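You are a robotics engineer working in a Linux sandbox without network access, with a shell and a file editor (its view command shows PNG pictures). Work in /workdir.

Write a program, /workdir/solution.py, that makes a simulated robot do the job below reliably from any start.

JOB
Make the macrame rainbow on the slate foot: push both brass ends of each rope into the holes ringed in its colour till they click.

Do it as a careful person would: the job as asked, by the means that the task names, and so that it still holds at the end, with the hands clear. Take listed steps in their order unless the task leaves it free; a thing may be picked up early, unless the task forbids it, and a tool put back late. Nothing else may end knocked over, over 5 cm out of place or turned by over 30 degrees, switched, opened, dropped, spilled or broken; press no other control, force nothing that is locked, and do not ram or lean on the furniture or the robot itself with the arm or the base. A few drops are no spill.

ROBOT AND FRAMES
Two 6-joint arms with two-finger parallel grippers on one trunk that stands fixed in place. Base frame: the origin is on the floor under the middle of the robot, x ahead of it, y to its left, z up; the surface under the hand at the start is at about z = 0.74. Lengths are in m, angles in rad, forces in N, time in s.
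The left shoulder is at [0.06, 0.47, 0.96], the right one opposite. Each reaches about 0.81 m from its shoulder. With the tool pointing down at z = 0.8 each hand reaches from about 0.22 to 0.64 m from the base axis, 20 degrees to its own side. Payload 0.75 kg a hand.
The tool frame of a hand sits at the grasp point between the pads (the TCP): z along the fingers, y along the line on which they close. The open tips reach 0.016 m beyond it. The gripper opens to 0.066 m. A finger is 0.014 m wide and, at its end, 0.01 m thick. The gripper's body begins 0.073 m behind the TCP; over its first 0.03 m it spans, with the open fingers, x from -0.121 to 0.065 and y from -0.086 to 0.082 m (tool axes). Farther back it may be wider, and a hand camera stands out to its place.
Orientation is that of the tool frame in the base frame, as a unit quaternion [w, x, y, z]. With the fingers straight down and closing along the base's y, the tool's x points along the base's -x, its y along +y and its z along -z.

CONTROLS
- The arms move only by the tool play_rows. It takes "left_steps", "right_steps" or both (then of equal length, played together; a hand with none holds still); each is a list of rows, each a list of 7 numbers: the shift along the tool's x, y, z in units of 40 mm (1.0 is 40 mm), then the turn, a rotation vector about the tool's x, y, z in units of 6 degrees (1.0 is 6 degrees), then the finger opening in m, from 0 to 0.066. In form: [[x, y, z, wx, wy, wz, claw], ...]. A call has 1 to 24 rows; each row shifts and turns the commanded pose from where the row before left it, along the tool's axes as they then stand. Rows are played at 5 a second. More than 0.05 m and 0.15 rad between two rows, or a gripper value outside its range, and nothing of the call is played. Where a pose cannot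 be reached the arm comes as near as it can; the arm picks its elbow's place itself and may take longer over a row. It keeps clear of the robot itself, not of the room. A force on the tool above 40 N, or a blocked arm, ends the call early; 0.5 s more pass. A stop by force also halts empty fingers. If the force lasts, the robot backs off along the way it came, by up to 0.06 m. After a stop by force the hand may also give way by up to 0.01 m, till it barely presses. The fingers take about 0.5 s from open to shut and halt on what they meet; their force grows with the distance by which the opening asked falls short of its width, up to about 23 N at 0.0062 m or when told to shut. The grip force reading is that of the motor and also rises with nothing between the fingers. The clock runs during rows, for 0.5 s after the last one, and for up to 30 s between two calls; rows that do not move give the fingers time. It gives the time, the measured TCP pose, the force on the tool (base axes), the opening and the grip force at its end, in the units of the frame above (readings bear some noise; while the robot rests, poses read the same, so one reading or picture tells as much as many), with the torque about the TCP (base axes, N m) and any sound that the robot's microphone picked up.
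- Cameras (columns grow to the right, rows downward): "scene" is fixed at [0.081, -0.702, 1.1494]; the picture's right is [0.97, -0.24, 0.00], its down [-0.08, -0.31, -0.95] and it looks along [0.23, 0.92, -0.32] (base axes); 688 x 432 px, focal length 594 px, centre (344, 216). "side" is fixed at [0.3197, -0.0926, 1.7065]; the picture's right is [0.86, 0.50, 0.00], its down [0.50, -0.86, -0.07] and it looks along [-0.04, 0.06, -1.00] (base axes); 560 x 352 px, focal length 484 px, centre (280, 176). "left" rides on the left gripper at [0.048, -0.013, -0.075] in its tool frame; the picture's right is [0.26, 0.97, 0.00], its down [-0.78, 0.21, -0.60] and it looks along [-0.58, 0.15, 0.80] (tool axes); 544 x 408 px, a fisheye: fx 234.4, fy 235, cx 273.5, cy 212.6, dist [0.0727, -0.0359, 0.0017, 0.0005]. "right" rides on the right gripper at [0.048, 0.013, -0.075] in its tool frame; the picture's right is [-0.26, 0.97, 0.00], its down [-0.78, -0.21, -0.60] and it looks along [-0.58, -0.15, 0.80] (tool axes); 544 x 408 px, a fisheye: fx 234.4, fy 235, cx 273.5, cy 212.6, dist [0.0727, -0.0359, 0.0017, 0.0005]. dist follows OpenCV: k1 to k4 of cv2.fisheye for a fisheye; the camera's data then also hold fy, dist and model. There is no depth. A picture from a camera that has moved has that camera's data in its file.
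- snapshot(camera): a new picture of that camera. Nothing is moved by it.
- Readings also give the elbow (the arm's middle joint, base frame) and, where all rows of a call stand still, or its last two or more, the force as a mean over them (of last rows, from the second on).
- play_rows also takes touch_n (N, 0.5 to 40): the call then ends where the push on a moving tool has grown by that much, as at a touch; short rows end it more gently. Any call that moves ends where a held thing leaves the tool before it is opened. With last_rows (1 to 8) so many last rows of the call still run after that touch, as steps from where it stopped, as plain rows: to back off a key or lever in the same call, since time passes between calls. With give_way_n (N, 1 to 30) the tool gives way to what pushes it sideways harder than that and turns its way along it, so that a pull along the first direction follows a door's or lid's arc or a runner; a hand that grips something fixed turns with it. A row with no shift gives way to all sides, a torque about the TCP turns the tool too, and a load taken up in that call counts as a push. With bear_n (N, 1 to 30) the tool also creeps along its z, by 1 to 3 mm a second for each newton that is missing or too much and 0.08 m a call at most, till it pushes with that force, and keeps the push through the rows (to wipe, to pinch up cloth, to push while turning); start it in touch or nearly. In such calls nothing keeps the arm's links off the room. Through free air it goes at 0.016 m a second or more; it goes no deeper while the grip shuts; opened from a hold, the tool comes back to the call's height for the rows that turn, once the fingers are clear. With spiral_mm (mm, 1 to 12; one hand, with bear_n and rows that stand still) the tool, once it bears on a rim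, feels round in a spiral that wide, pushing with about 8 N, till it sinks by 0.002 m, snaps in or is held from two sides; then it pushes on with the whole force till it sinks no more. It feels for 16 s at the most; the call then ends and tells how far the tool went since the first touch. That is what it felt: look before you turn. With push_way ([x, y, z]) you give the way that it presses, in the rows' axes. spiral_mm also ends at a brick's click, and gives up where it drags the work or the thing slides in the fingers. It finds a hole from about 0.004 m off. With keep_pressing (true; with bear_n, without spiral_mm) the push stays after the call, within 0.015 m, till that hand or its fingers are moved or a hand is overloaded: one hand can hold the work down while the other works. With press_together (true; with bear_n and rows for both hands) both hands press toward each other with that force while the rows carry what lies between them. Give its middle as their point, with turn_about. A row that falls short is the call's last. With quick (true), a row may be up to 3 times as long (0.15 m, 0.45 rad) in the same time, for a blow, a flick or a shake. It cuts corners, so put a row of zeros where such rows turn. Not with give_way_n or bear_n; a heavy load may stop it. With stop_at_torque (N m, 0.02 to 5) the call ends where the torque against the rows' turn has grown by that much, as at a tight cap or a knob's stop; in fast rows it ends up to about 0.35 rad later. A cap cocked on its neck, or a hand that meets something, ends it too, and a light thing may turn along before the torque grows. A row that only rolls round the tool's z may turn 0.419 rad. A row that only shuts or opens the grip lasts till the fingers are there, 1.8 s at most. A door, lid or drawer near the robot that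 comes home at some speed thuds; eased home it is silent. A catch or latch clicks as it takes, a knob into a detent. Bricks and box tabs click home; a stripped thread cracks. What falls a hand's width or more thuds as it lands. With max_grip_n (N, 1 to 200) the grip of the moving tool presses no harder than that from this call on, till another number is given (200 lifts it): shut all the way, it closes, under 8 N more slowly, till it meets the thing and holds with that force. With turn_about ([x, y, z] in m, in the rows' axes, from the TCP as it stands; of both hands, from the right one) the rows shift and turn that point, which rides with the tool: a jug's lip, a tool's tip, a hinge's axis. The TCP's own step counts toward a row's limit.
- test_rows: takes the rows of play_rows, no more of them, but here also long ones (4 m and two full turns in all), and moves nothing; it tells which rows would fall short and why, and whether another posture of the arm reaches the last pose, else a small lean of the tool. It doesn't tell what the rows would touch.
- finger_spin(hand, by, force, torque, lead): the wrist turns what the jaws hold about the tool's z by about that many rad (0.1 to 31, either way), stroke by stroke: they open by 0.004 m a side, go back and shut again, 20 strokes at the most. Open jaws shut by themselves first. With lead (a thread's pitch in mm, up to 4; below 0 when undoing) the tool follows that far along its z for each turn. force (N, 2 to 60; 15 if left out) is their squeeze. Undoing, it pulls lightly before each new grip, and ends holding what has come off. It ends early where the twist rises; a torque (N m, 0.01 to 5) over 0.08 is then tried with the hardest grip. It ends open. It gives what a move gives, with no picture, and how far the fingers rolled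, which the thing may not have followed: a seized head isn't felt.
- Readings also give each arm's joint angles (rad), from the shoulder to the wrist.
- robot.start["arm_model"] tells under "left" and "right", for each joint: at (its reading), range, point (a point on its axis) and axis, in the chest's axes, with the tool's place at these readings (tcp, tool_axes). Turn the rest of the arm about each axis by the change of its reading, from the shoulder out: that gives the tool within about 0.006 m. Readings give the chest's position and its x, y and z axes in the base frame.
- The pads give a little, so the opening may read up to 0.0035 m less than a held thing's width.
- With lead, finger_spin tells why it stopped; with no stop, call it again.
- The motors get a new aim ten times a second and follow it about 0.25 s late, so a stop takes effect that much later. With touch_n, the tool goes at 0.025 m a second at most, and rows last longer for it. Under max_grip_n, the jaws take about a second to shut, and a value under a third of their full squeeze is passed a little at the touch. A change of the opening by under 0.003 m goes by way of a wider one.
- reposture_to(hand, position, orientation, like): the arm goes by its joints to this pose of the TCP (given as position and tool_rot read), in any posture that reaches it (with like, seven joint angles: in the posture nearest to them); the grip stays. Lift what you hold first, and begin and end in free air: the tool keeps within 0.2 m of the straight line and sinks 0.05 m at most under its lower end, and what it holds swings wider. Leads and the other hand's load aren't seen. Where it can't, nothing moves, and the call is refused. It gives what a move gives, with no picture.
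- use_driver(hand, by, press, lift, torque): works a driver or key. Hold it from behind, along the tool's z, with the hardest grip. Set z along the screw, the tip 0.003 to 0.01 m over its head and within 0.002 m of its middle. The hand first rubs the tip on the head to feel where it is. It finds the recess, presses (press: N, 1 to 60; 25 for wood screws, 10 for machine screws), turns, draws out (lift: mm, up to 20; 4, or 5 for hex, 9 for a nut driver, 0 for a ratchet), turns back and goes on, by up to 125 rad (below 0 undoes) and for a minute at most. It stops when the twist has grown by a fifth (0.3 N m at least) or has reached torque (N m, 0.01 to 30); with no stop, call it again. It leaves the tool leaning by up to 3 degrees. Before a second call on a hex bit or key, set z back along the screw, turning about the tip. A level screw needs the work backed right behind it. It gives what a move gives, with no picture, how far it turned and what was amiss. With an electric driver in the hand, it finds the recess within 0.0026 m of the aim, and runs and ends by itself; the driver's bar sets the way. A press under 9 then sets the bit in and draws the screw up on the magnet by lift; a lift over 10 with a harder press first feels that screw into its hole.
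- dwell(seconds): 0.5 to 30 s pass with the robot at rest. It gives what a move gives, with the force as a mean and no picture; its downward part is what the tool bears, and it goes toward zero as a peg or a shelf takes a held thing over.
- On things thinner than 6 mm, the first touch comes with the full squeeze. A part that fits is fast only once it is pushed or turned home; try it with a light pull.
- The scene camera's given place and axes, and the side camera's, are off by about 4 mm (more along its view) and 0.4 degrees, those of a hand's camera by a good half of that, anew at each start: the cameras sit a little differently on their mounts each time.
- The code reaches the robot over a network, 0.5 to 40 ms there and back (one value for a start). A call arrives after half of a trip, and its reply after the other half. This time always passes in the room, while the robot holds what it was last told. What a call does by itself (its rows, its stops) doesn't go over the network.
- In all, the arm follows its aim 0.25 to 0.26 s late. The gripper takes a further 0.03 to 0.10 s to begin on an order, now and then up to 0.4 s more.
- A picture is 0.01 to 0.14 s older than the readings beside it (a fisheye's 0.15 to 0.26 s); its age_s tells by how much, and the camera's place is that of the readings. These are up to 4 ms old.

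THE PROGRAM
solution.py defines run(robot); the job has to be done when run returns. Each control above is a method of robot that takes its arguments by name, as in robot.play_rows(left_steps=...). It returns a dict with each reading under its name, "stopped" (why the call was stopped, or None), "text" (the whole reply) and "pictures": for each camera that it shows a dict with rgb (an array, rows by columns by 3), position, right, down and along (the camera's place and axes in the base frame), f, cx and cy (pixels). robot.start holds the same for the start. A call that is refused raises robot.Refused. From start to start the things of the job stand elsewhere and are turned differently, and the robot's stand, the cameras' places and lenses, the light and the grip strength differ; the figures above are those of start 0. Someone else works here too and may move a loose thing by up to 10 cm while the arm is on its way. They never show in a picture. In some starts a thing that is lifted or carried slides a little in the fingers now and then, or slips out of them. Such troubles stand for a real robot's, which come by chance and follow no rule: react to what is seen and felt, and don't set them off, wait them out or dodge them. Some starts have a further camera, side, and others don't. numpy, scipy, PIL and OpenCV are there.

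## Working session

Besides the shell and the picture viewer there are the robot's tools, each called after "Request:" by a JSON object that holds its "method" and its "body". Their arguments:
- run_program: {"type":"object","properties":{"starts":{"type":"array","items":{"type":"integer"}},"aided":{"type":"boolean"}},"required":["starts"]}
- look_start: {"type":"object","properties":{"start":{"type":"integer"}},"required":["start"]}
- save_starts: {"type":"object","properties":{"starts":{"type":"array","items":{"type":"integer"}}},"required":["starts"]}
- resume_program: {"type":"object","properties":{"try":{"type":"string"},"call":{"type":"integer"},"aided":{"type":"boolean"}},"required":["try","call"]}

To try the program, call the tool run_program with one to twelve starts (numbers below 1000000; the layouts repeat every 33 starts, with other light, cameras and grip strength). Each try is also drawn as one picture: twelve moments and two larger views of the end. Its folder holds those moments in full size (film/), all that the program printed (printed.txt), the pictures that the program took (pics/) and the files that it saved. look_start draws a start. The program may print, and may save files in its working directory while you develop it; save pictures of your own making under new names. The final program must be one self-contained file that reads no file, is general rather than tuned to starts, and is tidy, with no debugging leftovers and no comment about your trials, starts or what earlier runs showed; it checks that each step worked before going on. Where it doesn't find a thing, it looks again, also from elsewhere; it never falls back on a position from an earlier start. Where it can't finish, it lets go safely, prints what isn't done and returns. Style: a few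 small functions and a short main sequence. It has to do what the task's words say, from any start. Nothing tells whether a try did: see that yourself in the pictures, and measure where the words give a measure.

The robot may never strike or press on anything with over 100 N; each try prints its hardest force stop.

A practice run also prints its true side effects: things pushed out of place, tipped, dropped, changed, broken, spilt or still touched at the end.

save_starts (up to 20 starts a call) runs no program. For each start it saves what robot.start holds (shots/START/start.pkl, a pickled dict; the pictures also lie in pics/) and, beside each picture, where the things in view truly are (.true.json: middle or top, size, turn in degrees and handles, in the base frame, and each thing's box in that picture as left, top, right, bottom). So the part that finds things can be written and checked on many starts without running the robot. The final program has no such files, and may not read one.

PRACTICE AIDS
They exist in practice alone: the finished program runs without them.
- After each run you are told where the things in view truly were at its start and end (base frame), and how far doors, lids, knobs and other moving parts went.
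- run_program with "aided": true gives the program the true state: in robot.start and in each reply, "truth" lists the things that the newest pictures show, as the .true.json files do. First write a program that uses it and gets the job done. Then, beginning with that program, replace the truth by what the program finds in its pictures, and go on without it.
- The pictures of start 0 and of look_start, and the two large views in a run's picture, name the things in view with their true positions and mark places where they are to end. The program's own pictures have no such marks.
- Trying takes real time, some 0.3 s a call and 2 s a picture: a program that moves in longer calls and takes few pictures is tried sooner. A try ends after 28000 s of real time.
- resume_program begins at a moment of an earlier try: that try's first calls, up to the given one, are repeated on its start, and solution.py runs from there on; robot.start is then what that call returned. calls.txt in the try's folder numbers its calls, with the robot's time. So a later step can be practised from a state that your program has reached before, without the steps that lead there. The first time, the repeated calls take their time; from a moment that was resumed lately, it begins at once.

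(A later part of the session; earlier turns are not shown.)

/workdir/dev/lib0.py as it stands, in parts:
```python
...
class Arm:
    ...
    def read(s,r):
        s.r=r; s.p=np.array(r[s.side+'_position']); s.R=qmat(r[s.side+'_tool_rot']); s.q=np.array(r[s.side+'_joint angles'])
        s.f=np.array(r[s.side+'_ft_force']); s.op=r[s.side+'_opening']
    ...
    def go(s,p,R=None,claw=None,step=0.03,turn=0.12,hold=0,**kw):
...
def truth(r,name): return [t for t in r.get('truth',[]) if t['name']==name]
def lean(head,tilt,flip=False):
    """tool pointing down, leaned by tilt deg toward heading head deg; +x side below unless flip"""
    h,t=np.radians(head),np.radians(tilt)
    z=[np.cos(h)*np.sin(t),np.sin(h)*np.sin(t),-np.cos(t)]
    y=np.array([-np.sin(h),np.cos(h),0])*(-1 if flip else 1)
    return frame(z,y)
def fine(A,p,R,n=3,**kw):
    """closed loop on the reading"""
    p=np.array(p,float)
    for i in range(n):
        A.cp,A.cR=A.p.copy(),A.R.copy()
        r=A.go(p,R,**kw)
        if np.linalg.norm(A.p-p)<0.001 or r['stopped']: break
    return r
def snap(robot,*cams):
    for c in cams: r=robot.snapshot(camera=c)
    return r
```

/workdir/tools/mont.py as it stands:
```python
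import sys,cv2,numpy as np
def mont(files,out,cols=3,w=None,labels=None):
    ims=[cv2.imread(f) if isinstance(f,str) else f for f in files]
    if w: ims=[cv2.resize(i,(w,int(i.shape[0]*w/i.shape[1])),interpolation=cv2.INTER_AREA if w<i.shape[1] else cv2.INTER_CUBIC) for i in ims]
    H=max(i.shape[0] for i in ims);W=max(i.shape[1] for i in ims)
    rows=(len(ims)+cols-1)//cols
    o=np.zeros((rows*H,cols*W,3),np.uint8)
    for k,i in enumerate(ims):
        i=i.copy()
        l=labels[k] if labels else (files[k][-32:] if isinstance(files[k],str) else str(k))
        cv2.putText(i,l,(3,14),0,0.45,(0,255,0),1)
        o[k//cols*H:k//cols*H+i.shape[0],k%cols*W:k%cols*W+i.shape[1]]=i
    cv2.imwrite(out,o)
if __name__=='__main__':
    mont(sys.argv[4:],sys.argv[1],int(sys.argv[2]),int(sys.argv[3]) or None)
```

Request:
{"method": "resume_program", "body": {"try": "006_start2", "call": 40, "aided": true}}

```text
start 2: the program ran to its end; ended at 48 s after 24 calls; force stops 0; side effects: rb blue rope b is still touched; picture: runs/007_start2/film.png
truly, at the start (base frame, m): blue rope middle [0.397, -0.155, 0.747]; blue rope brass end middle [0.382, -0.094, 0.748], turned -115.0 degrees; blue rope brass end middle [0.421, -0.096, 0.748], turned 177.0 degrees; yellow rope middle [0.346, -0.049, 0.747]; yellow rope brass end middle [0.338, 0.036, 0.748], turned -24.0 degrees; yellow rope brass end middle [0.377, 0.03, 0.748], turned 175.0 degrees; red rope middle [0.267, -0.077, 0.747]; red rope brass end middle [0.262, 0.028, 0.748], turned -3.0 degrees; red rope brass end middle [0.301, 0.025, 0.748], turned 174.0 degrees; rainbow picture card middle [0.425, 0.189, 0.803], turned -95.0 degrees; slate rainbow foot middle [0.512, -0.08, 0.756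], turned -96.0 degrees; maroon cord middle [0.616, 0.048, 0.741]
truly, at the end (base frame, m): blue rope middle [0.521, -0.058, 0.847]; blue rope brass end middle [0.517, -0.079, 0.792], turned -1.0 degrees; blue rope brass end middle [0.517, -0.043, 0.783], turned -1.0 degrees; yellow rope middle [0.346, -0.049, 0.747]; yellow rope brass end middle [0.338, 0.036, 0.748], turned -17.0 degrees; yellow rope brass end middle [0.377, 0.03, 0.748], turned 173.0 degrees; red rope middle [0.267, -0.077, 0.747]; red rope brass end middle [0.262, 0.028, 0.748], turned -3.0 degrees; red rope brass end middle [0.301, 0.025, 0.748], turned 174.0 degrees; slate rainbow foot middle [0.512, -0.08, 0.756], turned -96.0 degrees; maroon cord middle [0.616, 0.048, 0.741]; rainbow picture card middle [0.425, 0.189, 0.803], turned -95.0 degrees; white cord middle [0.616, -0.238, 0.741]
 -0.043,  0.789]), 2, -3.0, [0.768, 0.809])]
right t 42.3 cmd [ 0.499  -0.0347  0.7969] err mm [-0.1  1.2  3. ] deg [-0.22 -0.41  0.14] f [-6.6 -9.4  8.5] op 0.0142 stop None real 2.1 []
[-6.51, -9.46, 7.45] [ 0.4989 -0.0335  0.7999] []
right t 43.4 cmd [ 0.499  -0.0347  0.7939] err mm [-0.3  1.1  3. ] deg [-0.28 -0.41  0.23] f [-8.  -9.   7.6] op 0.0142 stop None real 2.1 []
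[-7.33, -10.54, 7.83] [ 0.4987 -0.0336  0.7969] []
[(array([ 0.515, -0.079,  0.792]), 3, -1.0, [0.771, 0.813]), (array([ 0.515, -0.043,  0.785]), 2, -3.0, [0.764, 0.805])]
right t 44.5 cmd [ 0.499  -0.0347  0.7909] err mm [-0.4  1.3  5.1] deg [-0.26 -0.67 -0.02] f [-10.2 -11.6  11.3] op 0.0142 stop None real 2.1 []
[-8.91, -11.74, 10.46] [ 0.4986 -0.0334  0.796 ] []
right t 45.7 cmd [ 0.499  -0.0347  0.7879] err mm [0.3 1.5 7.1] deg [-0.1  -0.92 -0.06] f [-10.2 -13.2  11.6] op 0.0142 stop None real 2.0 []
[-10.81, -12.8, 12.49] [ 0.4993 -0.0332  0.795 ] []
[(array([ 0.516, -0.079,  0.792]), 2, -1.0, [0.772, 0.812]), (array([ 0.516, -0.043,  0.783]), 2, -3.0, [0.763, 0.803])]
right t 46.8 cmd [ 0.499  -0.0347  0.7849] err mm [1.  1.7 9.8] deg [-0.18 -1.18 -0.37] f [-12.7 -14.2  13.2] op 0.0142 stop None real 2.3 []
[-11.42, -13.8, 13.75] [ 0.5    -0.033   0.7947] []
right t 48.0 cmd [ 0.499  -0.0347  0.7819] err mm [ 1.8  1.7 12.4] deg [-0.12 -1.49 -0.47] f [-13.5 -15.7  16.8] op 0.0142 stop None real 2.6 []
[-12.83, -15.98, 16.68] [ 0.5008 -0.033   0.7943] []
[(array([ 0.517, -0.079,  0.792]), 3, -1.0, [0.771, 0.813]), (array([ 0.517, -0.043,  0.783]), 4, -1.0, [0.762, 0.803])]
time_s: 48.0
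left_position: [0.4613, 0.1411, 0.9432]
left_tool_rot: [0.148, 0.69, 0.691, -0.157]
left_ft_force: [3.6, -2.8, -0.7]
left_mean force: [3.72, -2.29, -0.86]
left_ft_torque: [0.06, 0.04, 0.0]
left_opening: 0.066
left_gripper_force: 0.0
left_joint angles: [0.545, 0.447, 0.0, 1.396, 0.421, 1.11, -1.178]
left_elbow: [0.2159, 0.3752, 1.2066]
right_position: [0.5008, -0.033, 0.7943]
right_tool_rot: [0.528, 0.007, 0.849, -0.004]
right_ft_force: [-13.5, -15.7, 16.8]
right_mean force: [-12.83, -15.98, 16.68]
right_ft_torque: [-0.27, 0.19, 0.05]
right_opening: 0.0142
right_gripper_force: 33.3
right_joint angles: [1.033, 0.984, 0.0, 1.29, -1.506, 0.892, 2.126]
right_elbow: [0.2059, -0.2295, 1.0782]
right joints allow a turn about the tool's z of: [0.873, -5.061]
chest position: [-0.0003, -0.0003, 0.96]
chest axes: [[1.0, 0.0, 0.0005], [0.0, 1.0, 0.0002], [-0.0005, -0.0002, 1.0]]
head pan, tilt: [-0.482, 0.808]
```

```bash
cd /workdir; grep -v "^left\|^right_\|^chest" runs/007_start2/printed.txt | cut -c1-170 | head -30; python3 - <<'E'
import sys,glob,cv2; sys.path.insert(0,'tools')
from mont import mont
fs=sorted(glob.glob('runs/007_start2/pics/*right.png'))[-9:]
mont([cv2.imread(f)[0:260,120:420] for f in fs],'view/a.png',3,600,[f[-14:] for f in fs])
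E
```

```text
[(array([ 0.513, -0.084,  0.802]), 10, -1.0, [0.781, 0.823]), (array([ 0.513, -0.053,  0.817]), 2, -3.0, [0.797, 0.837])]
right t 34.7 cmd [ 0.4992 -0.0341  0.818 ] err mm [ 0.4 -3.9 -0.6] deg [-0.04  0.16 -0.16] f [-4.9 -8.8  2.4] op 0.0142 stop None real 1.6 []
right t 35.4 cmd [ 0.4992 -0.0341  0.818 ] err mm [ 2.5 -1.6  0. ] deg [ 0.02  0.16 -0.26] f [-5.7 -9.2  3. ] op 0.0142 stop None real 1.5 []
[(array([ 0.516, -0.081,  0.792]), 7, -1.0, [0.771, 0.813]), (array([ 0.518, -0.045,  0.805]), 2, -3.0, [0.785, 0.826])]
right t 36.2 cmd [ 0.4995 -0.0349  0.809 ] err mm [ 1.6 -1.6  1.3] deg [-0.29  0.1  -0.18] f [-3.3 -7.1  4.2] op 0.0142 stop None real 1.1 []
right t 36.9 cmd [ 0.4995 -0.0349  0.809 ] err mm [0.7 0.4 1.9] deg [ 0.22 -0.16 -0.14] f [-2.7 -3.   2.7] op 0.0142 stop None real 1.1 []
[(array([ 0.516, -0.08 ,  0.792]), 5, -1.0, [0.771, 0.813]), (array([ 0.517, -0.044,  0.798]), 2, -3.0, [0.778, 0.819])]
right t 37.7 cmd [ 0.499  -0.0347  0.8089] err mm [0.7 0.5 0. ] deg [ 0.04 -0.16  0.16] f [-1.5 -4.1  4.2] op 0.0142 stop None real 1.4 []
[(array([ 0.516, -0.08 ,  0.792]), 5, -1.0, [0.771, 0.813]), (array([ 0.516, -0.044,  0.796]), 2, -3.0, [0.776, 0.817])]
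right t 38.8 cmd [ 0.499  -0.0347  0.8059] err mm [ 0.4  0.  -0.9] deg [-0.06  0.    0.1 ] f [-4.1 -7.3  3.9] op 0.0142 stop None real 2.0 []
[-3.42, -5.97, 3.41] [ 0.4994 -0.0347  0.805 ] []
[(array([ 0.516, -0.08 ,  0.792]), 4, -1.0, [0.771, 0.813]), (array([ 0.516, -0.045,  0.792]), 2, -3.0, [0.772, 0.813])]
right t 40.0 cmd [ 0.499  -0.0347  0.8029] err mm [-0.2  1.3 -0.6] deg [-0.18  0.    0.29] f [-5.  -8.6  5. ] op 0.0142 stop None real 1.8 []
[-4.36, -7.84, 4.42] [ 0.4988 -0.0334  0.8023] []
right t 41.1 cmd [ 0.499  -0.0347  0.7999] err mm [0.  1.3 1.3] deg [ 0.04 -0.16  0.16] f [-3.6 -5.5  4.6] op 0.0142 stop None real 1.8 []
[-4.42, -6.23, 5.14] [ 0.499  -0.0334  0.8012] []
[(array([ 0.515, -0.08 ,  0.792]), 4, -1.0, [0.771, 0.813]), (array([ 0.516, -0.043,  0.789]), 2, -3.0, [0.768, 0.809])]
right t 42.3 cmd [ 0.499  -0.0347  0.7969] err mm [-0.1  1.2  3. ] deg [-0.22 -0.41  0.14] f [-6.6 -9.4  8.5] op 0.0142 stop None real 2.1 []
[-6.51, -9.46, 7.45] [ 0.4989 -0.0335  0.7999] []
right t 43.4 cmd [ 0.499  -0.0347  0.7939] err mm [-0.3  1.1  3. ] deg [-0.28 -0.41  0.23] f [-8.  -9.   7.6] op 0.0142 stop None real 2.1 []
[-7.33, -10.54, 7.83] [ 0.4987 -0.0336  0.7969] []
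[(array([ 0.515, -0.079,  0.792]), 3, -1.0, [0.771, 0.813]), (array([ 0.515, -0.043,  0.785]), 2, -3.0, [0.764, 0.805])]
right t 44.5 cmd [ 0.499  -0.0347  0.7909] err mm [-0.4  1.3  5.1] deg [-0.26 -0.67 -0.02] f [-10.2 -11.6  11.3] op 0.0142 stop None real 2.1 []
[-8.91, -11.74, 10.46] [ 0.4986 -0.0334  0.796 ] []
right t 45.7 cmd [ 0.499  -0.0347  0.7879] err mm [0.3 1.5 7.1] deg [-0.1  -0.92 -0.06] f [-10.2 -13.2  11.6] op 0.0142 stop None real 2.0 []
[-10.81, -12.8, 12.49] [ 0.4993 -0.0332  0.795 ] []
[(array([ 0.516, -0.079,  0.792]), 2, -1.0, [0.772, 0.812]), (array([ 0.516, -0.043,  0.783]), 2, -3.0, [0.763, 0.803])]
right t 46.8 cmd [ 0.499  -0.0347  0.7849] err mm [1.  1.7 9.8] deg [-0.18 -1.18 -0.37] f [-12.7 -14.2  13.2] op 0.0142 stop None real 2.3 []
[-11.42, -13.8, 13.75] [ 0.5    -0.033   0.7947] []
right t 48.0 cmd [ 0.499  -0.0347  0.7819] err mm [ 1.8  1.7 12.4] deg [-0.12 -1.49 -0.47] f [-13.5 -15.7  16.8] op 0.0142 stop None real 2.6 []
```

View /workdir/view/a.png

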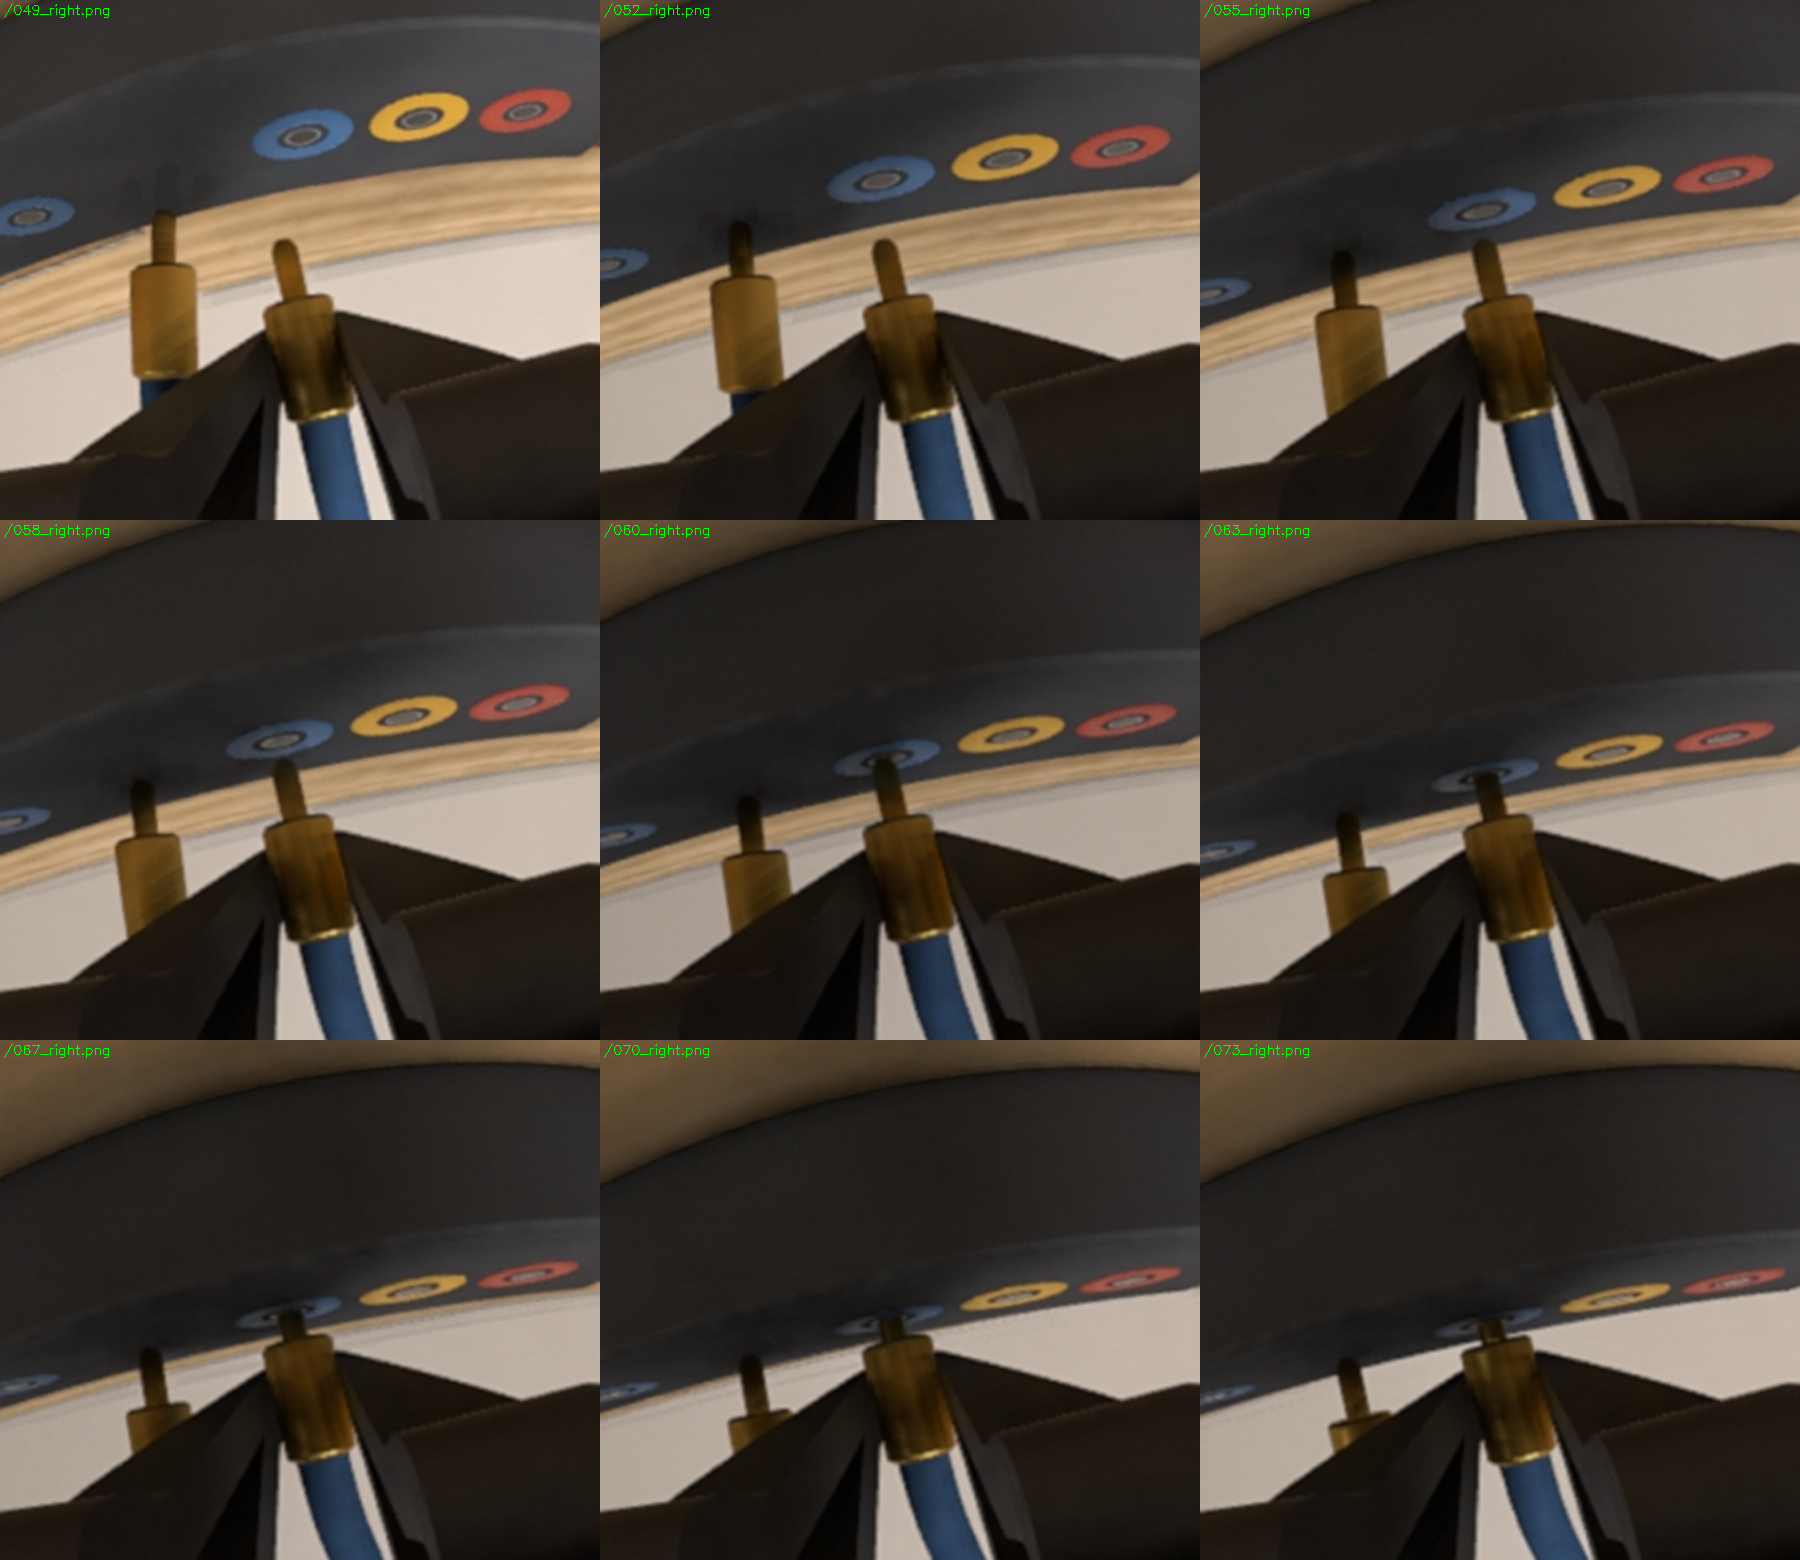

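```bash
cd /workdir; tail -3 runs/007_start2/calls.txt; cat > dev/e1.py <<'E'
def ends(r,c): return [(np.array(t['centre']),t['tilt'],t['yaw'],t['foot_top_z']) for t in truth(r,c+' rope brass end')]
def extra(r): return {k:v for k,v in r.items() if not k.startswith(('left','right_','chest','right j','text','head','time','truth','pict'))}
def run(robot):
    A=Arm(robot,'right'); L=Arm(robot,'left'); A.claw=0.0
    def held():
        r=snap(robot,'right'); e=ends(r,'blue'); print(e,truth(r,'slate rainbow foot')[0]['centre'])
    for k in range(6):
        r=A.go(A.cp+[0,0,-0.003],hold=2)
        print(r['right_mean force'],A.p,extra(r))
        held()
    for k in range(3):
        r=A.go(A.cp+[0,0,0.008],hold=2)
    held()
E
cat dev/lib0.py dev/e1.py > solution.py
```

```text
62 48.0 s play_rows
63 48.0 s snapshot
64 48.0 s snapshot
```

Request:
{"method": "resume_program", "body": {"try": "007_start2", "call": 62, "aided": true}}

```text
start 2: the program ran to its end; ended at 58 s after 16 calls; force stops 0; side effects: rb blue rope b is still touched; picture: runs/008_start2/film.png
truly, at the start (base frame, m): blue rope middle [0.397, -0.155, 0.747]; blue rope brass end middle [0.382, -0.094, 0.748], turned -115.0 degrees; blue rope brass end middle [0.421, -0.096, 0.748], turned 177.0 degrees; yellow rope middle [0.346, -0.049, 0.747]; yellow rope brass end middle [0.338, 0.036, 0.748], turned -24.0 degrees; yellow rope brass end middle [0.377, 0.03, 0.748], turned 175.0 degrees; red rope middle [0.267, -0.077, 0.747]; red rope brass end middle [0.262, 0.028, 0.748], turned -3.0 degrees; red rope brass end middle [0.301, 0.025, 0.748], turned 174.0 degrees; rainbow picture card middle [0.425, 0.189, 0.803], turned -95.0 degrees; slate rainbow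 foot middle [0.512, -0.08, 0.756], turned -96.0 degrees; maroon cord middle [0.616, 0.048, 0.741]
truly, at the end (base frame, m): blue rope middle [0.53, -0.059, 0.846]; blue rope brass end middle [0.52, -0.08, 0.792], turned -1.0 degrees; blue rope brass end middle [0.518, -0.043, 0.782], turned -1.0 degrees; yellow rope middle [0.346, -0.049, 0.747]; yellow rope brass end middle [0.338, 0.036, 0.748], turned -17.0 degrees; yellow rope brass end middle [0.377, 0.03, 0.748], turned 173.0 degrees; red rope middle [0.267, -0.077, 0.747]; red rope brass end middle [0.262, 0.028, 0.748], turned -3.0 degrees; red rope brass end middle [0.301, 0.025, 0.748], turned 174.0 degrees; slate rainbow foot middle [0.512, -0.08, 0.756], turned -96.0 degrees; maroon cord middle [0.616, 0.048, 0.741]; rainbow picture card middle [0.425, 0.189, 0.803], turned -95.0 degrees; white cord middle [0.616, -0.238, 0.741]
opped': None}
[(array([ 0.517, -0.079,  0.792]), 4, -1.0, [0.771, 0.813]), (array([ 0.517, -0.043,  0.782]), 4, -1.0, [0.762, 0.803])] [0.512, -0.08, 0.756]
right t 50.2 cmd [ 0.501  -0.0331  0.7881] err mm [1.4 0.3 5.4] deg [ 0.12 -0.41 -0.19] f [-13.3 -16.3  18.7] op 0.0145 stop None real 2.1 []
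[-14.21, -16.82, 18.75] [ 0.5024 -0.0328  0.7935] {'stopped': None}
[(array([ 0.519, -0.079,  0.792]), 7, -1.0, [0.771, 0.813]), (array([ 0.517, -0.043,  0.782]), 6, -1.0, [0.761, 0.803])] [0.512, -0.08, 0.756]
right t 51.4 cmd [ 0.501  -0.0331  0.7851] err mm [2.2 0.  7.8] deg [ 0.11 -0.77 -0.19] f [-15.9 -18.1  21. ] op 0.0144 stop None real 2.2 []
[-15.64, -18.19, 21.25] [ 0.5032 -0.0331  0.7929] {'stopped': None}
[(array([ 0.519, -0.079,  0.792]), 8, -1.0, [0.771, 0.813]), (array([ 0.518, -0.043,  0.782]), 8, -1.0, [0.761, 0.803])] [0.512, -0.08, 0.756]
right t 52.5 cmd [ 0.501  -0.0331  0.7821] err mm [ 2.9  0.1 10.1] deg [ 0.11 -1.08 -0.19] f [-15.3 -18.8  23.1] op 0.0145 stop None real 1.5 []
[-15.95, -17.98, 22.81] [ 0.5039 -0.033   0.7922] {'stopped': None}
[(array([ 0.519, -0.079,  0.792]), 9, -1.0, [0.771, 0.813]), (array([ 0.518, -0.043,  0.782]), 8, -1.0, [0.761, 0.803])] [0.512, -0.08, 0.756]
right t 53.7 cmd [ 0.501  -0.0331  0.7791] err mm [ 4.   0.1 11.4] deg [ 0.23 -1.18 -0.39] f [-14.6 -17.9  23.2] op 0.0145 stop None real 1.9 []
[-15.94, -18.93, 23.16] [ 0.505  -0.033   0.7905] {'stopped': None}
[(array([ 0.52 , -0.079,  0.792]), 11, -1.0, [0.77, 0.813]), (array([ 0.518, -0.043,  0.782]), 9, -1.0, [0.761, 0.803])] [0.512, -0.08, 0.756]
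right t 54.9 cmd [ 0.501  -0.0331  0.7761] err mm [ 5.1 -0.1 12.4] deg [ 0.23 -1.24 -0.39] f [-14.9 -18.2  23.2] op 0.0145 stop None real 2.3 []
[-15.44, -18.45, 22.99] [ 0.5061 -0.0332  0.7885] {'stopped': None}
[(array([ 0.52 , -0.079,  0.792]), 11, -1.0, [0.77, 0.813]), (array([ 0.518, -0.043,  0.782]), 9, -1.0, [0.761, 0.803])] [0.512, -0.08, 0.756]
right t 56.0 cmd [ 0.501  -0.0331  0.7841] err mm [ 5.1 -0.2  4.5] deg [ 0.29 -1.08 -0.49] f [-10.3  -9.5  16. ] op 0.0144 stop None real 2.2 []
right t 57.1 cmd [ 0.501  -0.0331  0.7921] err mm [ 5.1 -0.3 -3.4] deg [ 0.18 -0.41 -0.29] f [-2.7 -0.9  7.7] op 0.0144 stop None real 2.2 []
right t 58.3 cmd [ 0.501  -0.0331  0.8001] err mm [  4.8  -0.5 -11.2] deg [0.1  0.25 0.06] f [2.2 3.5 0.8] op 0.0144 stop None real 2.2 []
[(array([ 0.52 , -0.08 ,  0.792]), 10, -1.0, [0.77, 0.813]), (array([ 0.518, -0.043,  0.782]), 9, -1.0, [0.761, 0.803])] [0.512, -0.08, 0.756]
```

```bash
cd /workdir; python3 - <<'E'
import sys,glob,cv2; sys.path.insert(0,'tools')
from mont import mont
fs=sorted(glob.glob('runs/008_start2/pics/*right.png'))[-6:]
fs=[fs[0],fs[3],fs[5]]
ims=[cv2.imread(f)[80:260,170:370] for f in fs]
l=sorted(glob.glob('runs/007_start2/pics/*left.png'))[-1]
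ims.append(cv2.imread(l)[120:300,180:380])
mont(ims,'view/a.png',4,480,[f[-14:] for f in fs+[l]])
E
ls runs/008_start2/film
```

```text
00_33s.png
01_33s.png
02_39s.png
03_39s.png
04_45s.png
05_45s.png
06_50s.png
07_50s.png
08_56s.png
09_56s.png
10_58s.png
11_58s.png
```

View /workdir/view/a.png

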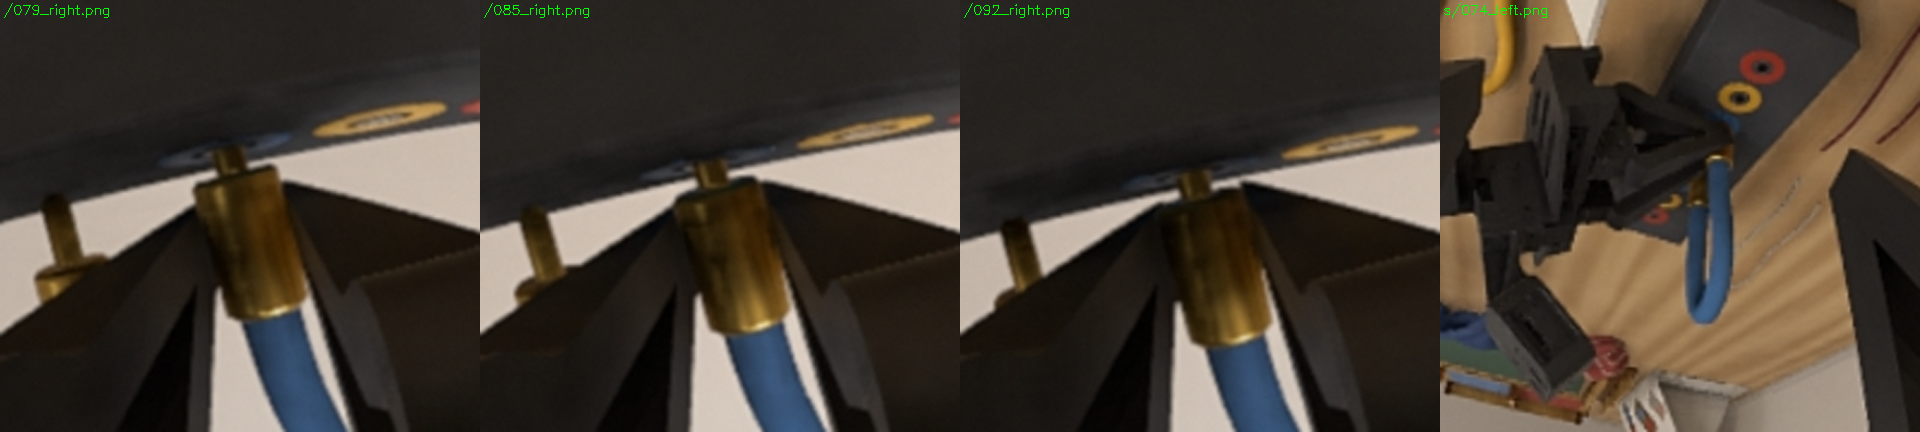

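View /workdir/runs/008_start2/film.png

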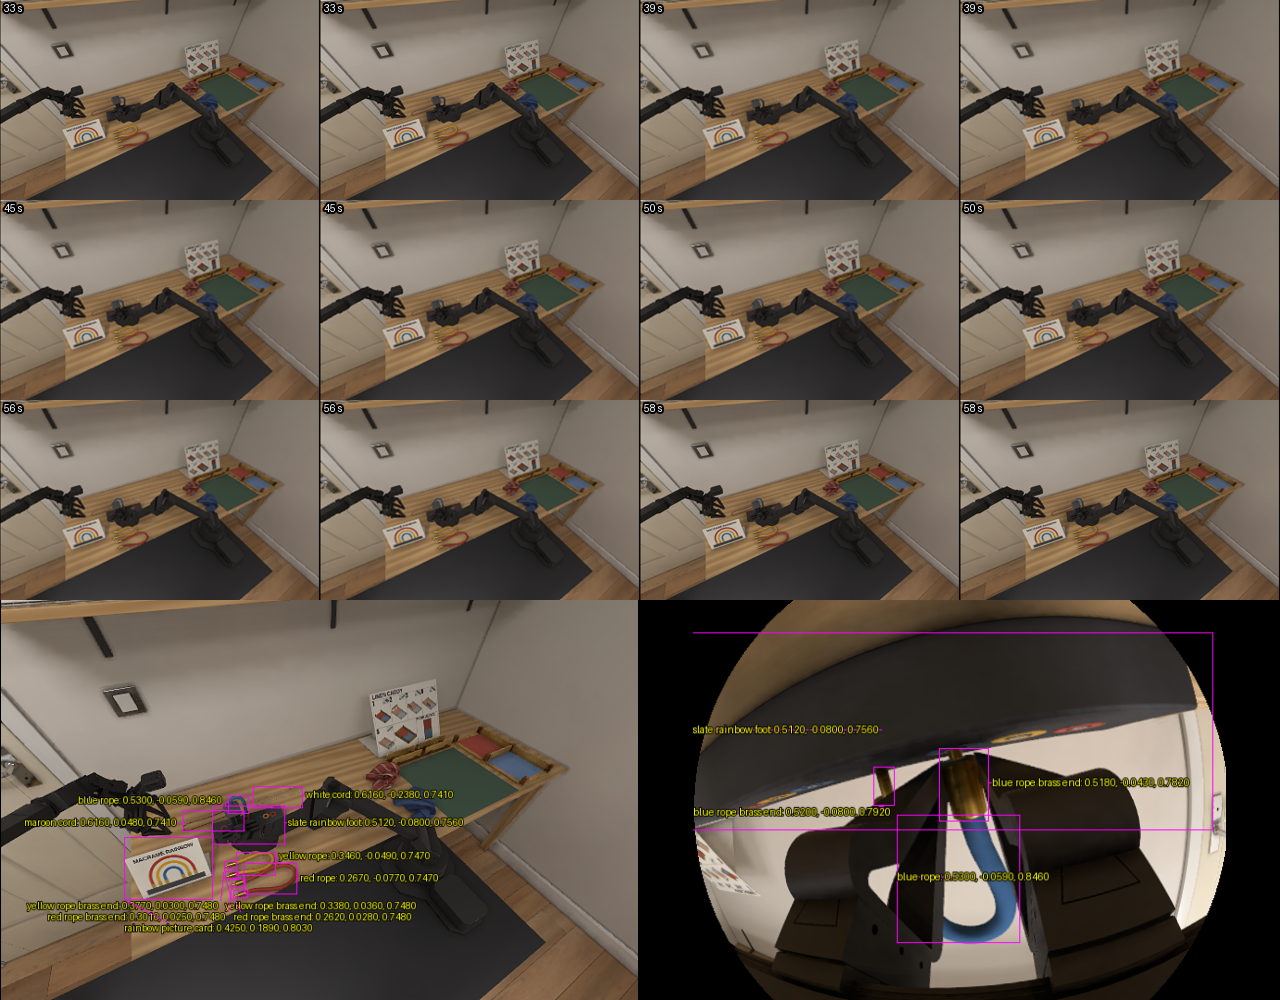

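```bash
cd /workdir; sed -n 46,56p runs/007_start2/calls.txt; cat > dev/e1.py <<'E'
def ends(r,c): return [(np.array(t['centre']),t['tilt'],t['yaw'],t['foot_top_z']) for t in truth(r,c+' rope brass end')]
def extra(r): return {k:v for k,v in r.items() if not k.startswith(('left','right_','chest','right j','text','head','time','truth','pict'))}
def run(robot):
    A=Arm(robot,'right'); L=Arm(robot,'left'); A.claw=0.0
    def held():
        r=snap(robot,'right'); e=ends(r,'blue'); print(e,truth(r,'slate rainbow foot')[0]['centre'])
    held()
    for n in (6,10,14,18):
        r=robot.play_rows(right_steps=[[0,0,0,0,0,0,0.0]]*12,bear_n=n,push_way=list(A.R.T@[0,0,-1.0]),give_way_n=1); A.read(r)
        print(n,r['time_s'],r['right_ft_force'],r.get('right_mean force'),A.p,extra(r))
        held()
E
cat dev/lib0.py dev/e1.py > solution.py
```

```text
46 36.9 s play_rows
47 36.9 s snapshot
48 37.7 s play_rows
49 37.7 s snapshot
50 38.8 s play_rows
51 38.8 s snapshot
52 40.0 s play_rows
53 41.1 s play_rows
54 41.1 s snapshot
55 42.3 s play_rows
56 43.4 s play_rows
```

Request:
{"method": "resume_program", "body": {"try": "007_start2", "call": 50, "aided": true}}

```text
start 2: the program ran to its end; ended at 51 s after 9 calls; force stops 0; side effects: rb blue rope b is still touched; picture: runs/009_start2/film.png
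truly, at the start (base frame, m): blue rope middle [0.397, -0.155, 0.747]; blue rope brass end middle [0.382, -0.094, 0.748], turned -115.0 degrees; blue rope brass end middle [0.421, -0.096, 0.748], turned 177.0 degrees; yellow rope middle [0.346, -0.049, 0.747]; yellow rope brass end middle [0.338, 0.036, 0.748], turned -24.0 degrees; yellow rope brass end middle [0.377, 0.03, 0.748], turned 175.0 degrees; red rope middle [0.267, -0.077, 0.747]; red rope brass end middle [0.262, 0.028, 0.748], turned -3.0 degrees; red rope brass end middle [0.301, 0.025, 0.748], turned 174.0 degrees; rainbow picture card middle [0.425, 0.189, 0.803], turned -95.0 degrees; slate rainbow foot middle [0.512, -0.08, 0.756], turned -96.0 degrees; maroon cord middle [0.616, 0.048, 0.741]
truly, at the end (base frame, m): blue rope middle [0.516, -0.058, 0.845]; blue rope brass end middle [0.516, -0.08, 0.792], turned -1.0 degrees; blue rope brass end middle [0.516, -0.044, 0.778], turned -2.0 degrees; yellow rope middle [0.346, -0.049, 0.747]; yellow rope brass end middle [0.338, 0.036, 0.748], turned -17.0 degrees; yellow rope brass end middle [0.377, 0.03, 0.748], turned 173.0 degrees; red rope middle [0.267, -0.077, 0.747]; red rope brass end middle [0.262, 0.028, 0.748], turned -3.0 degrees; red rope brass end middle [0.301, 0.025, 0.748], turned 174.0 degrees; slate rainbow foot middle [0.512, -0.08, 0.756], turned -96.0 degrees; maroon cord middle [0.616, 0.048, 0.741]; rainbow picture card middle [0.425, 0.189, 0.803], turned -95.0 degrees; white cord middle [0.616, -0.238, 0.741]
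[(array([ 0.516, -0.08 ,  0.792]), 5, -1.0, [0.771, 0.813]), (array([ 0.516, -0.045,  0.792]), 2, -3.0, [0.772, 0.812])] [0.512, -0.08, 0.756]
6 41.8 [-7.0, -8.1, 9.1] [-6.2, -8.25, 7.27] [ 0.4986 -0.0336  0.7963] {'stopped': None}
[(array([ 0.515, -0.08 ,  0.792]), 4, -1.0, [0.771, 0.813]), (array([ 0.515, -0.043,  0.784]), 2, -3.0, [0.764, 0.805])] [0.512, -0.08, 0.756]
10 44.8 [-5.3, -5.5, 11.7] [-6.9, -7.66, 11.32] [ 0.4987 -0.0333  0.7948] {'stopped': None}
[(array([ 0.515, -0.079,  0.792]), 3, -1.0, [0.771, 0.813]), (array([ 0.516, -0.043,  0.783]), 2, -3.0, [0.762, 0.803])] [0.512, -0.08, 0.756]
14 47.7 [-2.4, -4.6, 13.9] [-5.17, -6.75, 13.33] [ 0.499  -0.0337  0.7895] {'stopped': None, 'heard': 'snap'}
[(array([ 0.515, -0.079,  0.792]), 3, -1.0, [0.771, 0.813]), (array([ 0.516, -0.044,  0.778]), 1, -2.0, [0.758, 0.798])] [0.512, -0.08, 0.756]
18 50.6 [-3.8, -6.0, 19.2] [-4.61, -4.93, 17.89] [ 0.499  -0.0338  0.7889] {'stopped': None}
[(array([ 0.516, -0.08 ,  0.792]), 3, -1.0, [0.771, 0.813]), (array([ 0.516, -0.044,  0.778]), 0, -2.0, [0.758, 0.798])] [0.512, -0.08, 0.756]
```

```bash
cd /workdir; tail -3 runs/009_start2/calls.txt; cat >> dev/lib0.py <<'E'
def ends(r,c): return [(np.array(t['centre']),t['tilt'],t['yaw']) for t in truth(r,c+' rope brass end')]
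def extra(r): return {k:v for k,v in r.items() if not k.startswith(('left','right_','chest','right j','text','head','time','truth','pict'))}
def mv(A,p,R=None,**kw):
    A.cp,A.cR=A.p.copy(),A.R.copy(); return A.go(p,R,**kw)
def state(robot,c,*cams):
    r=snap(robot,*cams); print(c,ends(r,c),[(t['centre'],t['top_z']) for t in truth(r,c+' rope')]); return r
E
cat > dev/e1.py <<'E'
def run(robot):
    A=Arm(robot,'right'); L=Arm(robot,'left'); A.claw=0.0
    mv(A,A.p,hold=2)
    mv(A,A.p,claw=0.022,hold=2); state(robot,'blue','right')
    mv(A,A.p+[-0.06,0,0.03]); state(robot,'blue','right','left')
    mv(A,[0.36,-0.05,0.93],lean(0,0))
    mv(A,[0.33,-0.02,0.90],lean(-60,0))
    Rp=lean(84,28,True)
    fine(A,[0.302,0.0,0.82],Rp,claw=0.03)
    fine(A,[0.302,0.012,0.775],Rp); snap(robot,'right')
    fine(A,[0.302,0.012,0.757],Rp,n=2)
    mv(A,A.p,claw=0,hold=3); snap(robot,'right')
    mv(A,[0.30,0.0,0.93]); state(robot,'red','right','left')
    mv(A,[0.32,-0.05,0.95],lean(135,20,True))
    mv(A,[0.34,-0.1,0.95],lean(0,0)); state(robot,'red','left')
    mv(A,[0.42,-0.1,0.92],lean(0,62)); state(robot,'red','right','left')
    mv(A,A.p,hold=10); state(robot,'red','side')
E
cat dev/lib0.py dev/e1.py > solution.py
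```

```text
57 47.7 s snapshot
58 50.6 s play_rows
59 50.7 s snapshot
```

Request:
{"method": "resume_program", "body": {"try": "009_start2", "call": 58, "aided": true}}

```text
start 2: the program ran to its end; ended at 80 s after 30 calls; force stops 0; side effects: rb red rope b is still touched; picture: runs/010_start2/film.png
truly, at the start (base frame, m): blue rope middle [0.397, -0.155, 0.747]; blue rope brass end middle [0.382, -0.094, 0.748], turned -115.0 degrees; blue rope brass end middle [0.421, -0.096, 0.748], turned 177.0 degrees; yellow rope middle [0.346, -0.049, 0.747]; yellow rope brass end middle [0.338, 0.036, 0.748], turned -24.0 degrees; yellow rope brass end middle [0.377, 0.03, 0.748], turned 175.0 degrees; red rope middle [0.267, -0.077, 0.747]; red rope brass end middle [0.262, 0.028, 0.748], turned -3.0 degrees; red rope brass end middle [0.301, 0.025, 0.748], turned 174.0 degrees; rainbow picture card middle [0.425, 0.189, 0.803], turned -95.0 degrees; slate rainbow foot middle [0.512, -0.08, 0.756], turned -96.0 degrees; maroon cord middle [0.616, 0.048, 0.741]
truly, at the end (base frame, m): blue rope middle [0.516, -0.058, 0.845]; blue rope brass end middle [0.515, -0.08, 0.792], turned 0.0 degrees; blue rope brass end middle [0.515, -0.044, 0.778], turned -1.0 degrees; yellow rope middle [0.348, -0.048, 0.747]; yellow rope brass end middle [0.336, 0.038, 0.748], turned -6.0 degrees; yellow rope brass end middle [0.378, 0.031, 0.748], turned 175.0 degrees; red rope middle [0.461, -0.192, 0.918]; red rope brass end middle [0.455, -0.185, 0.76], turned 13.0 degrees; red rope brass end middle [0.442, -0.109, 0.92], turned -1.0 degrees; rainbow picture card middle [0.425, 0.189, 0.803], turned -95.0 degrees; slate rainbow foot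 middle [0.511, -0.08, 0.756], turned -95.0 degrees; maroon cord middle [0.616, 0.048, 0.741]; white cord middle [0.616, -0.238, 0.741]
 [ 2.  -1.5  1.7] deg [-0.14  0.21  0.25] f [-5.7 -9.9 -1. ] op 0.0222 stop None real 1.9 []
right t 61.3 cmd [0.302 0.    0.82 ] err mm [ 2.5  2.  -7.1] deg [-0.55  0.14 -0.15] f [ 4.7  7.3 -4. ] op 0.0306 stop None real 1.4 []
right t 62.1 cmd [0.302 0.    0.82 ] err mm [-0.4  0.4 -1.7] deg [ 0.03 -0.12 -0.21] f [ 5.6  7.6 -3.8] op 0.0306 stop None real 0.7 []
right t 62.8 cmd [0.302 0.    0.82 ] err mm [-1.4  0.3  0.4] deg [ 0.03 -0.01 -0.02] f [ 4.9  7.5 -3.6] op 0.0306 stop None real 0.5 []
right t 63.7 cmd [0.302 0.012 0.775] err mm [-1.3 -2.9 11. ] deg [ 0.36 -0.16 -0.13] f [-4.3 -5.6  3.6] op 0.0306 stop None real 1.0 []
right t 64.5 cmd [0.302 0.012 0.775] err mm [0.8 2.2 0.2] deg [0.11 0.03 0.16] f [-4.3 -7.3  2.6] op 0.0306 stop None real 0.8 []
right t 65.2 cmd [0.302 0.012 0.775] err mm [1.2 3.4 0.4] deg [ 0.37 -0.04  0.06] f [-0.3  0.2  1.2] op 0.0306 stop None real 1.0 []
right t 66.2 cmd [0.302 0.012 0.757] err mm [ 2.9  6.6 11.6] deg [ 1.76 -0.88  0.12] f [-0.7 -1.6 10.7] op 0.0301 stop None real 1.1 []
right t 66.9 cmd [0.302 0.012 0.757] err mm [ 2.7  6.3 11.4] deg [ 1.39 -1.1   0.4 ] f [-3.3 -3.8 15.2] op 0.0301 stop None real 1.0 []
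right t 68.4 cmd [0.3047 0.0183 0.7684] err mm [-1.4 -3.3 -6.5] deg [-0.97  0.55 -0.63] f [-1.2 -2.2 10.6] op 0.0143 stop None real 2.0 []
right t 70.2 cmd [0.3  0.   0.93] err mm [ -4.5  -8.8 -32.9] deg [-3.66  1.95  0.67] f [-1.  -1.6 -5. ] op 0.0143 stop None real 2.1 []
red [(array([0.255, 0.029, 0.749]), 77, -10.0), (array([ 0.298, -0.002,  0.882]), 87, -121.0)] [([0.272, -0.087, 0.806], 0.883)]
right t 72.3 cmd [ 0.32 -0.05  0.95] err mm [-1.1  1.3 15. ] deg [ 1.41 -0.23 -0.41] f [-7.7 -7.1 -1.9] op 0.0143 stop None real 2.7 []
right t 74.5 cmd [ 0.34 -0.1   0.95] err mm [ 5.6  0.1 -8.4] deg [-0.46  0.69 -0.57] f [ 7.6  8.  -0.6] op 0.0143 stop None real 2.5 []
red [(array([ 0.357, -0.129,  0.754]), 49, 63.0), (array([ 0.343, -0.104,  0.924]), 65, 0.0)] [([0.443, -0.12, 0.865], 0.939)]
right t 77.0 cmd [ 0.42 -0.1   0.92] err mm [ 0.5 -0.1 11.3] deg [ 1.4  -0.67 -0.1 ] f [1.4 0.4 2.3] op 0.0143 stop None real 3.7 []
red [(array([ 0.452, -0.223,  0.76 ]), 7, 8.0), (array([ 0.442, -0.109,  0.92 ]), 1, -1.0)] [([0.453, -0.203, 0.921], 0.995)]
right t 79.8 cmd [ 0.4205 -0.1001  0.9313] err mm [-0.1  0.4 -0.1] deg [-0.18 -0.42  0.29] f [1.6 0.2 3.9] op 0.0143 stop None real 3.5 []
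red [(array([ 0.455, -0.185,  0.76 ]), 4, 13.0), (array([ 0.442, -0.109,  0.92 ]), 0, -1.0)] [([0.461, -0.192, 0.918], 0.994)]
```

```bash
cd /workdir; head -8 runs/010_start2/printed.txt | cut -c1-200; python3 tools/mont.py view/a.png 4 500 $(ls runs/010_start2/pics/*.png | grep -v 000_ | tail -11)
```

```text
right t 51.8 cmd [ 0.4992 -0.034   0.7887] err mm [0. 0. 0.] deg [0. 0. 0.] f [-5.6 -6.3 19.9] op 0.0144 stop None real 1.5 []
right t 53.3 cmd [ 0.4992 -0.034   0.7887] err mm [-2.4  2.  -5.1] deg [-0.21  0.15  0.55] f [-1.4 -2.5 14. ] op 0.0222 stop None real 2.7 []
blue [(array([ 0.516, -0.08 ,  0.792]), 3, -1.0), (array([ 0.516, -0.044,  0.778]), 0, -2.0)] [([0.516, -0.058, 0.845], 0.885)]
right t 54.5 cmd [ 0.4368 -0.032   0.8136] err mm [ -9.6  -5.5 -32.8] deg [-2.27  2.98  0.62] f [ 4.5  7.6 -6.6] op 0.0222 stop None real 1.9 []
blue [(array([ 0.515, -0.08 ,  0.792]), 3, 0.0), (array([ 0.515, -0.044,  0.778]), 0, -1.0)] [([0.516, -0.058, 0.845], 0.885)]
right t 57.1 cmd [ 0.36 -0.05  0.93] err mm [-3.2 -3.1  6.2] deg [ 0.8  -0.57 -0.46] f [-6.  -8.3 -2.2] op 0.0222 stop None real 2.5 []
right t 59.4 cmd [ 0.33 -0.02  0.9 ] err mm [ 2.  -1.5  1.7] deg [-0.14  0.21  0.25] f [-5.7 -9.9 -1. ] op 0.0222 stop None real 1.9 []
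right t 61.3 cmd [0.302 0.    0.82 ] err mm [ 2.5  2.  -7.1] deg [-0.55  0.14 -0.15] f [ 4.7  7.3 -4. ] op 0.0306 stop None real 1.4 []
```

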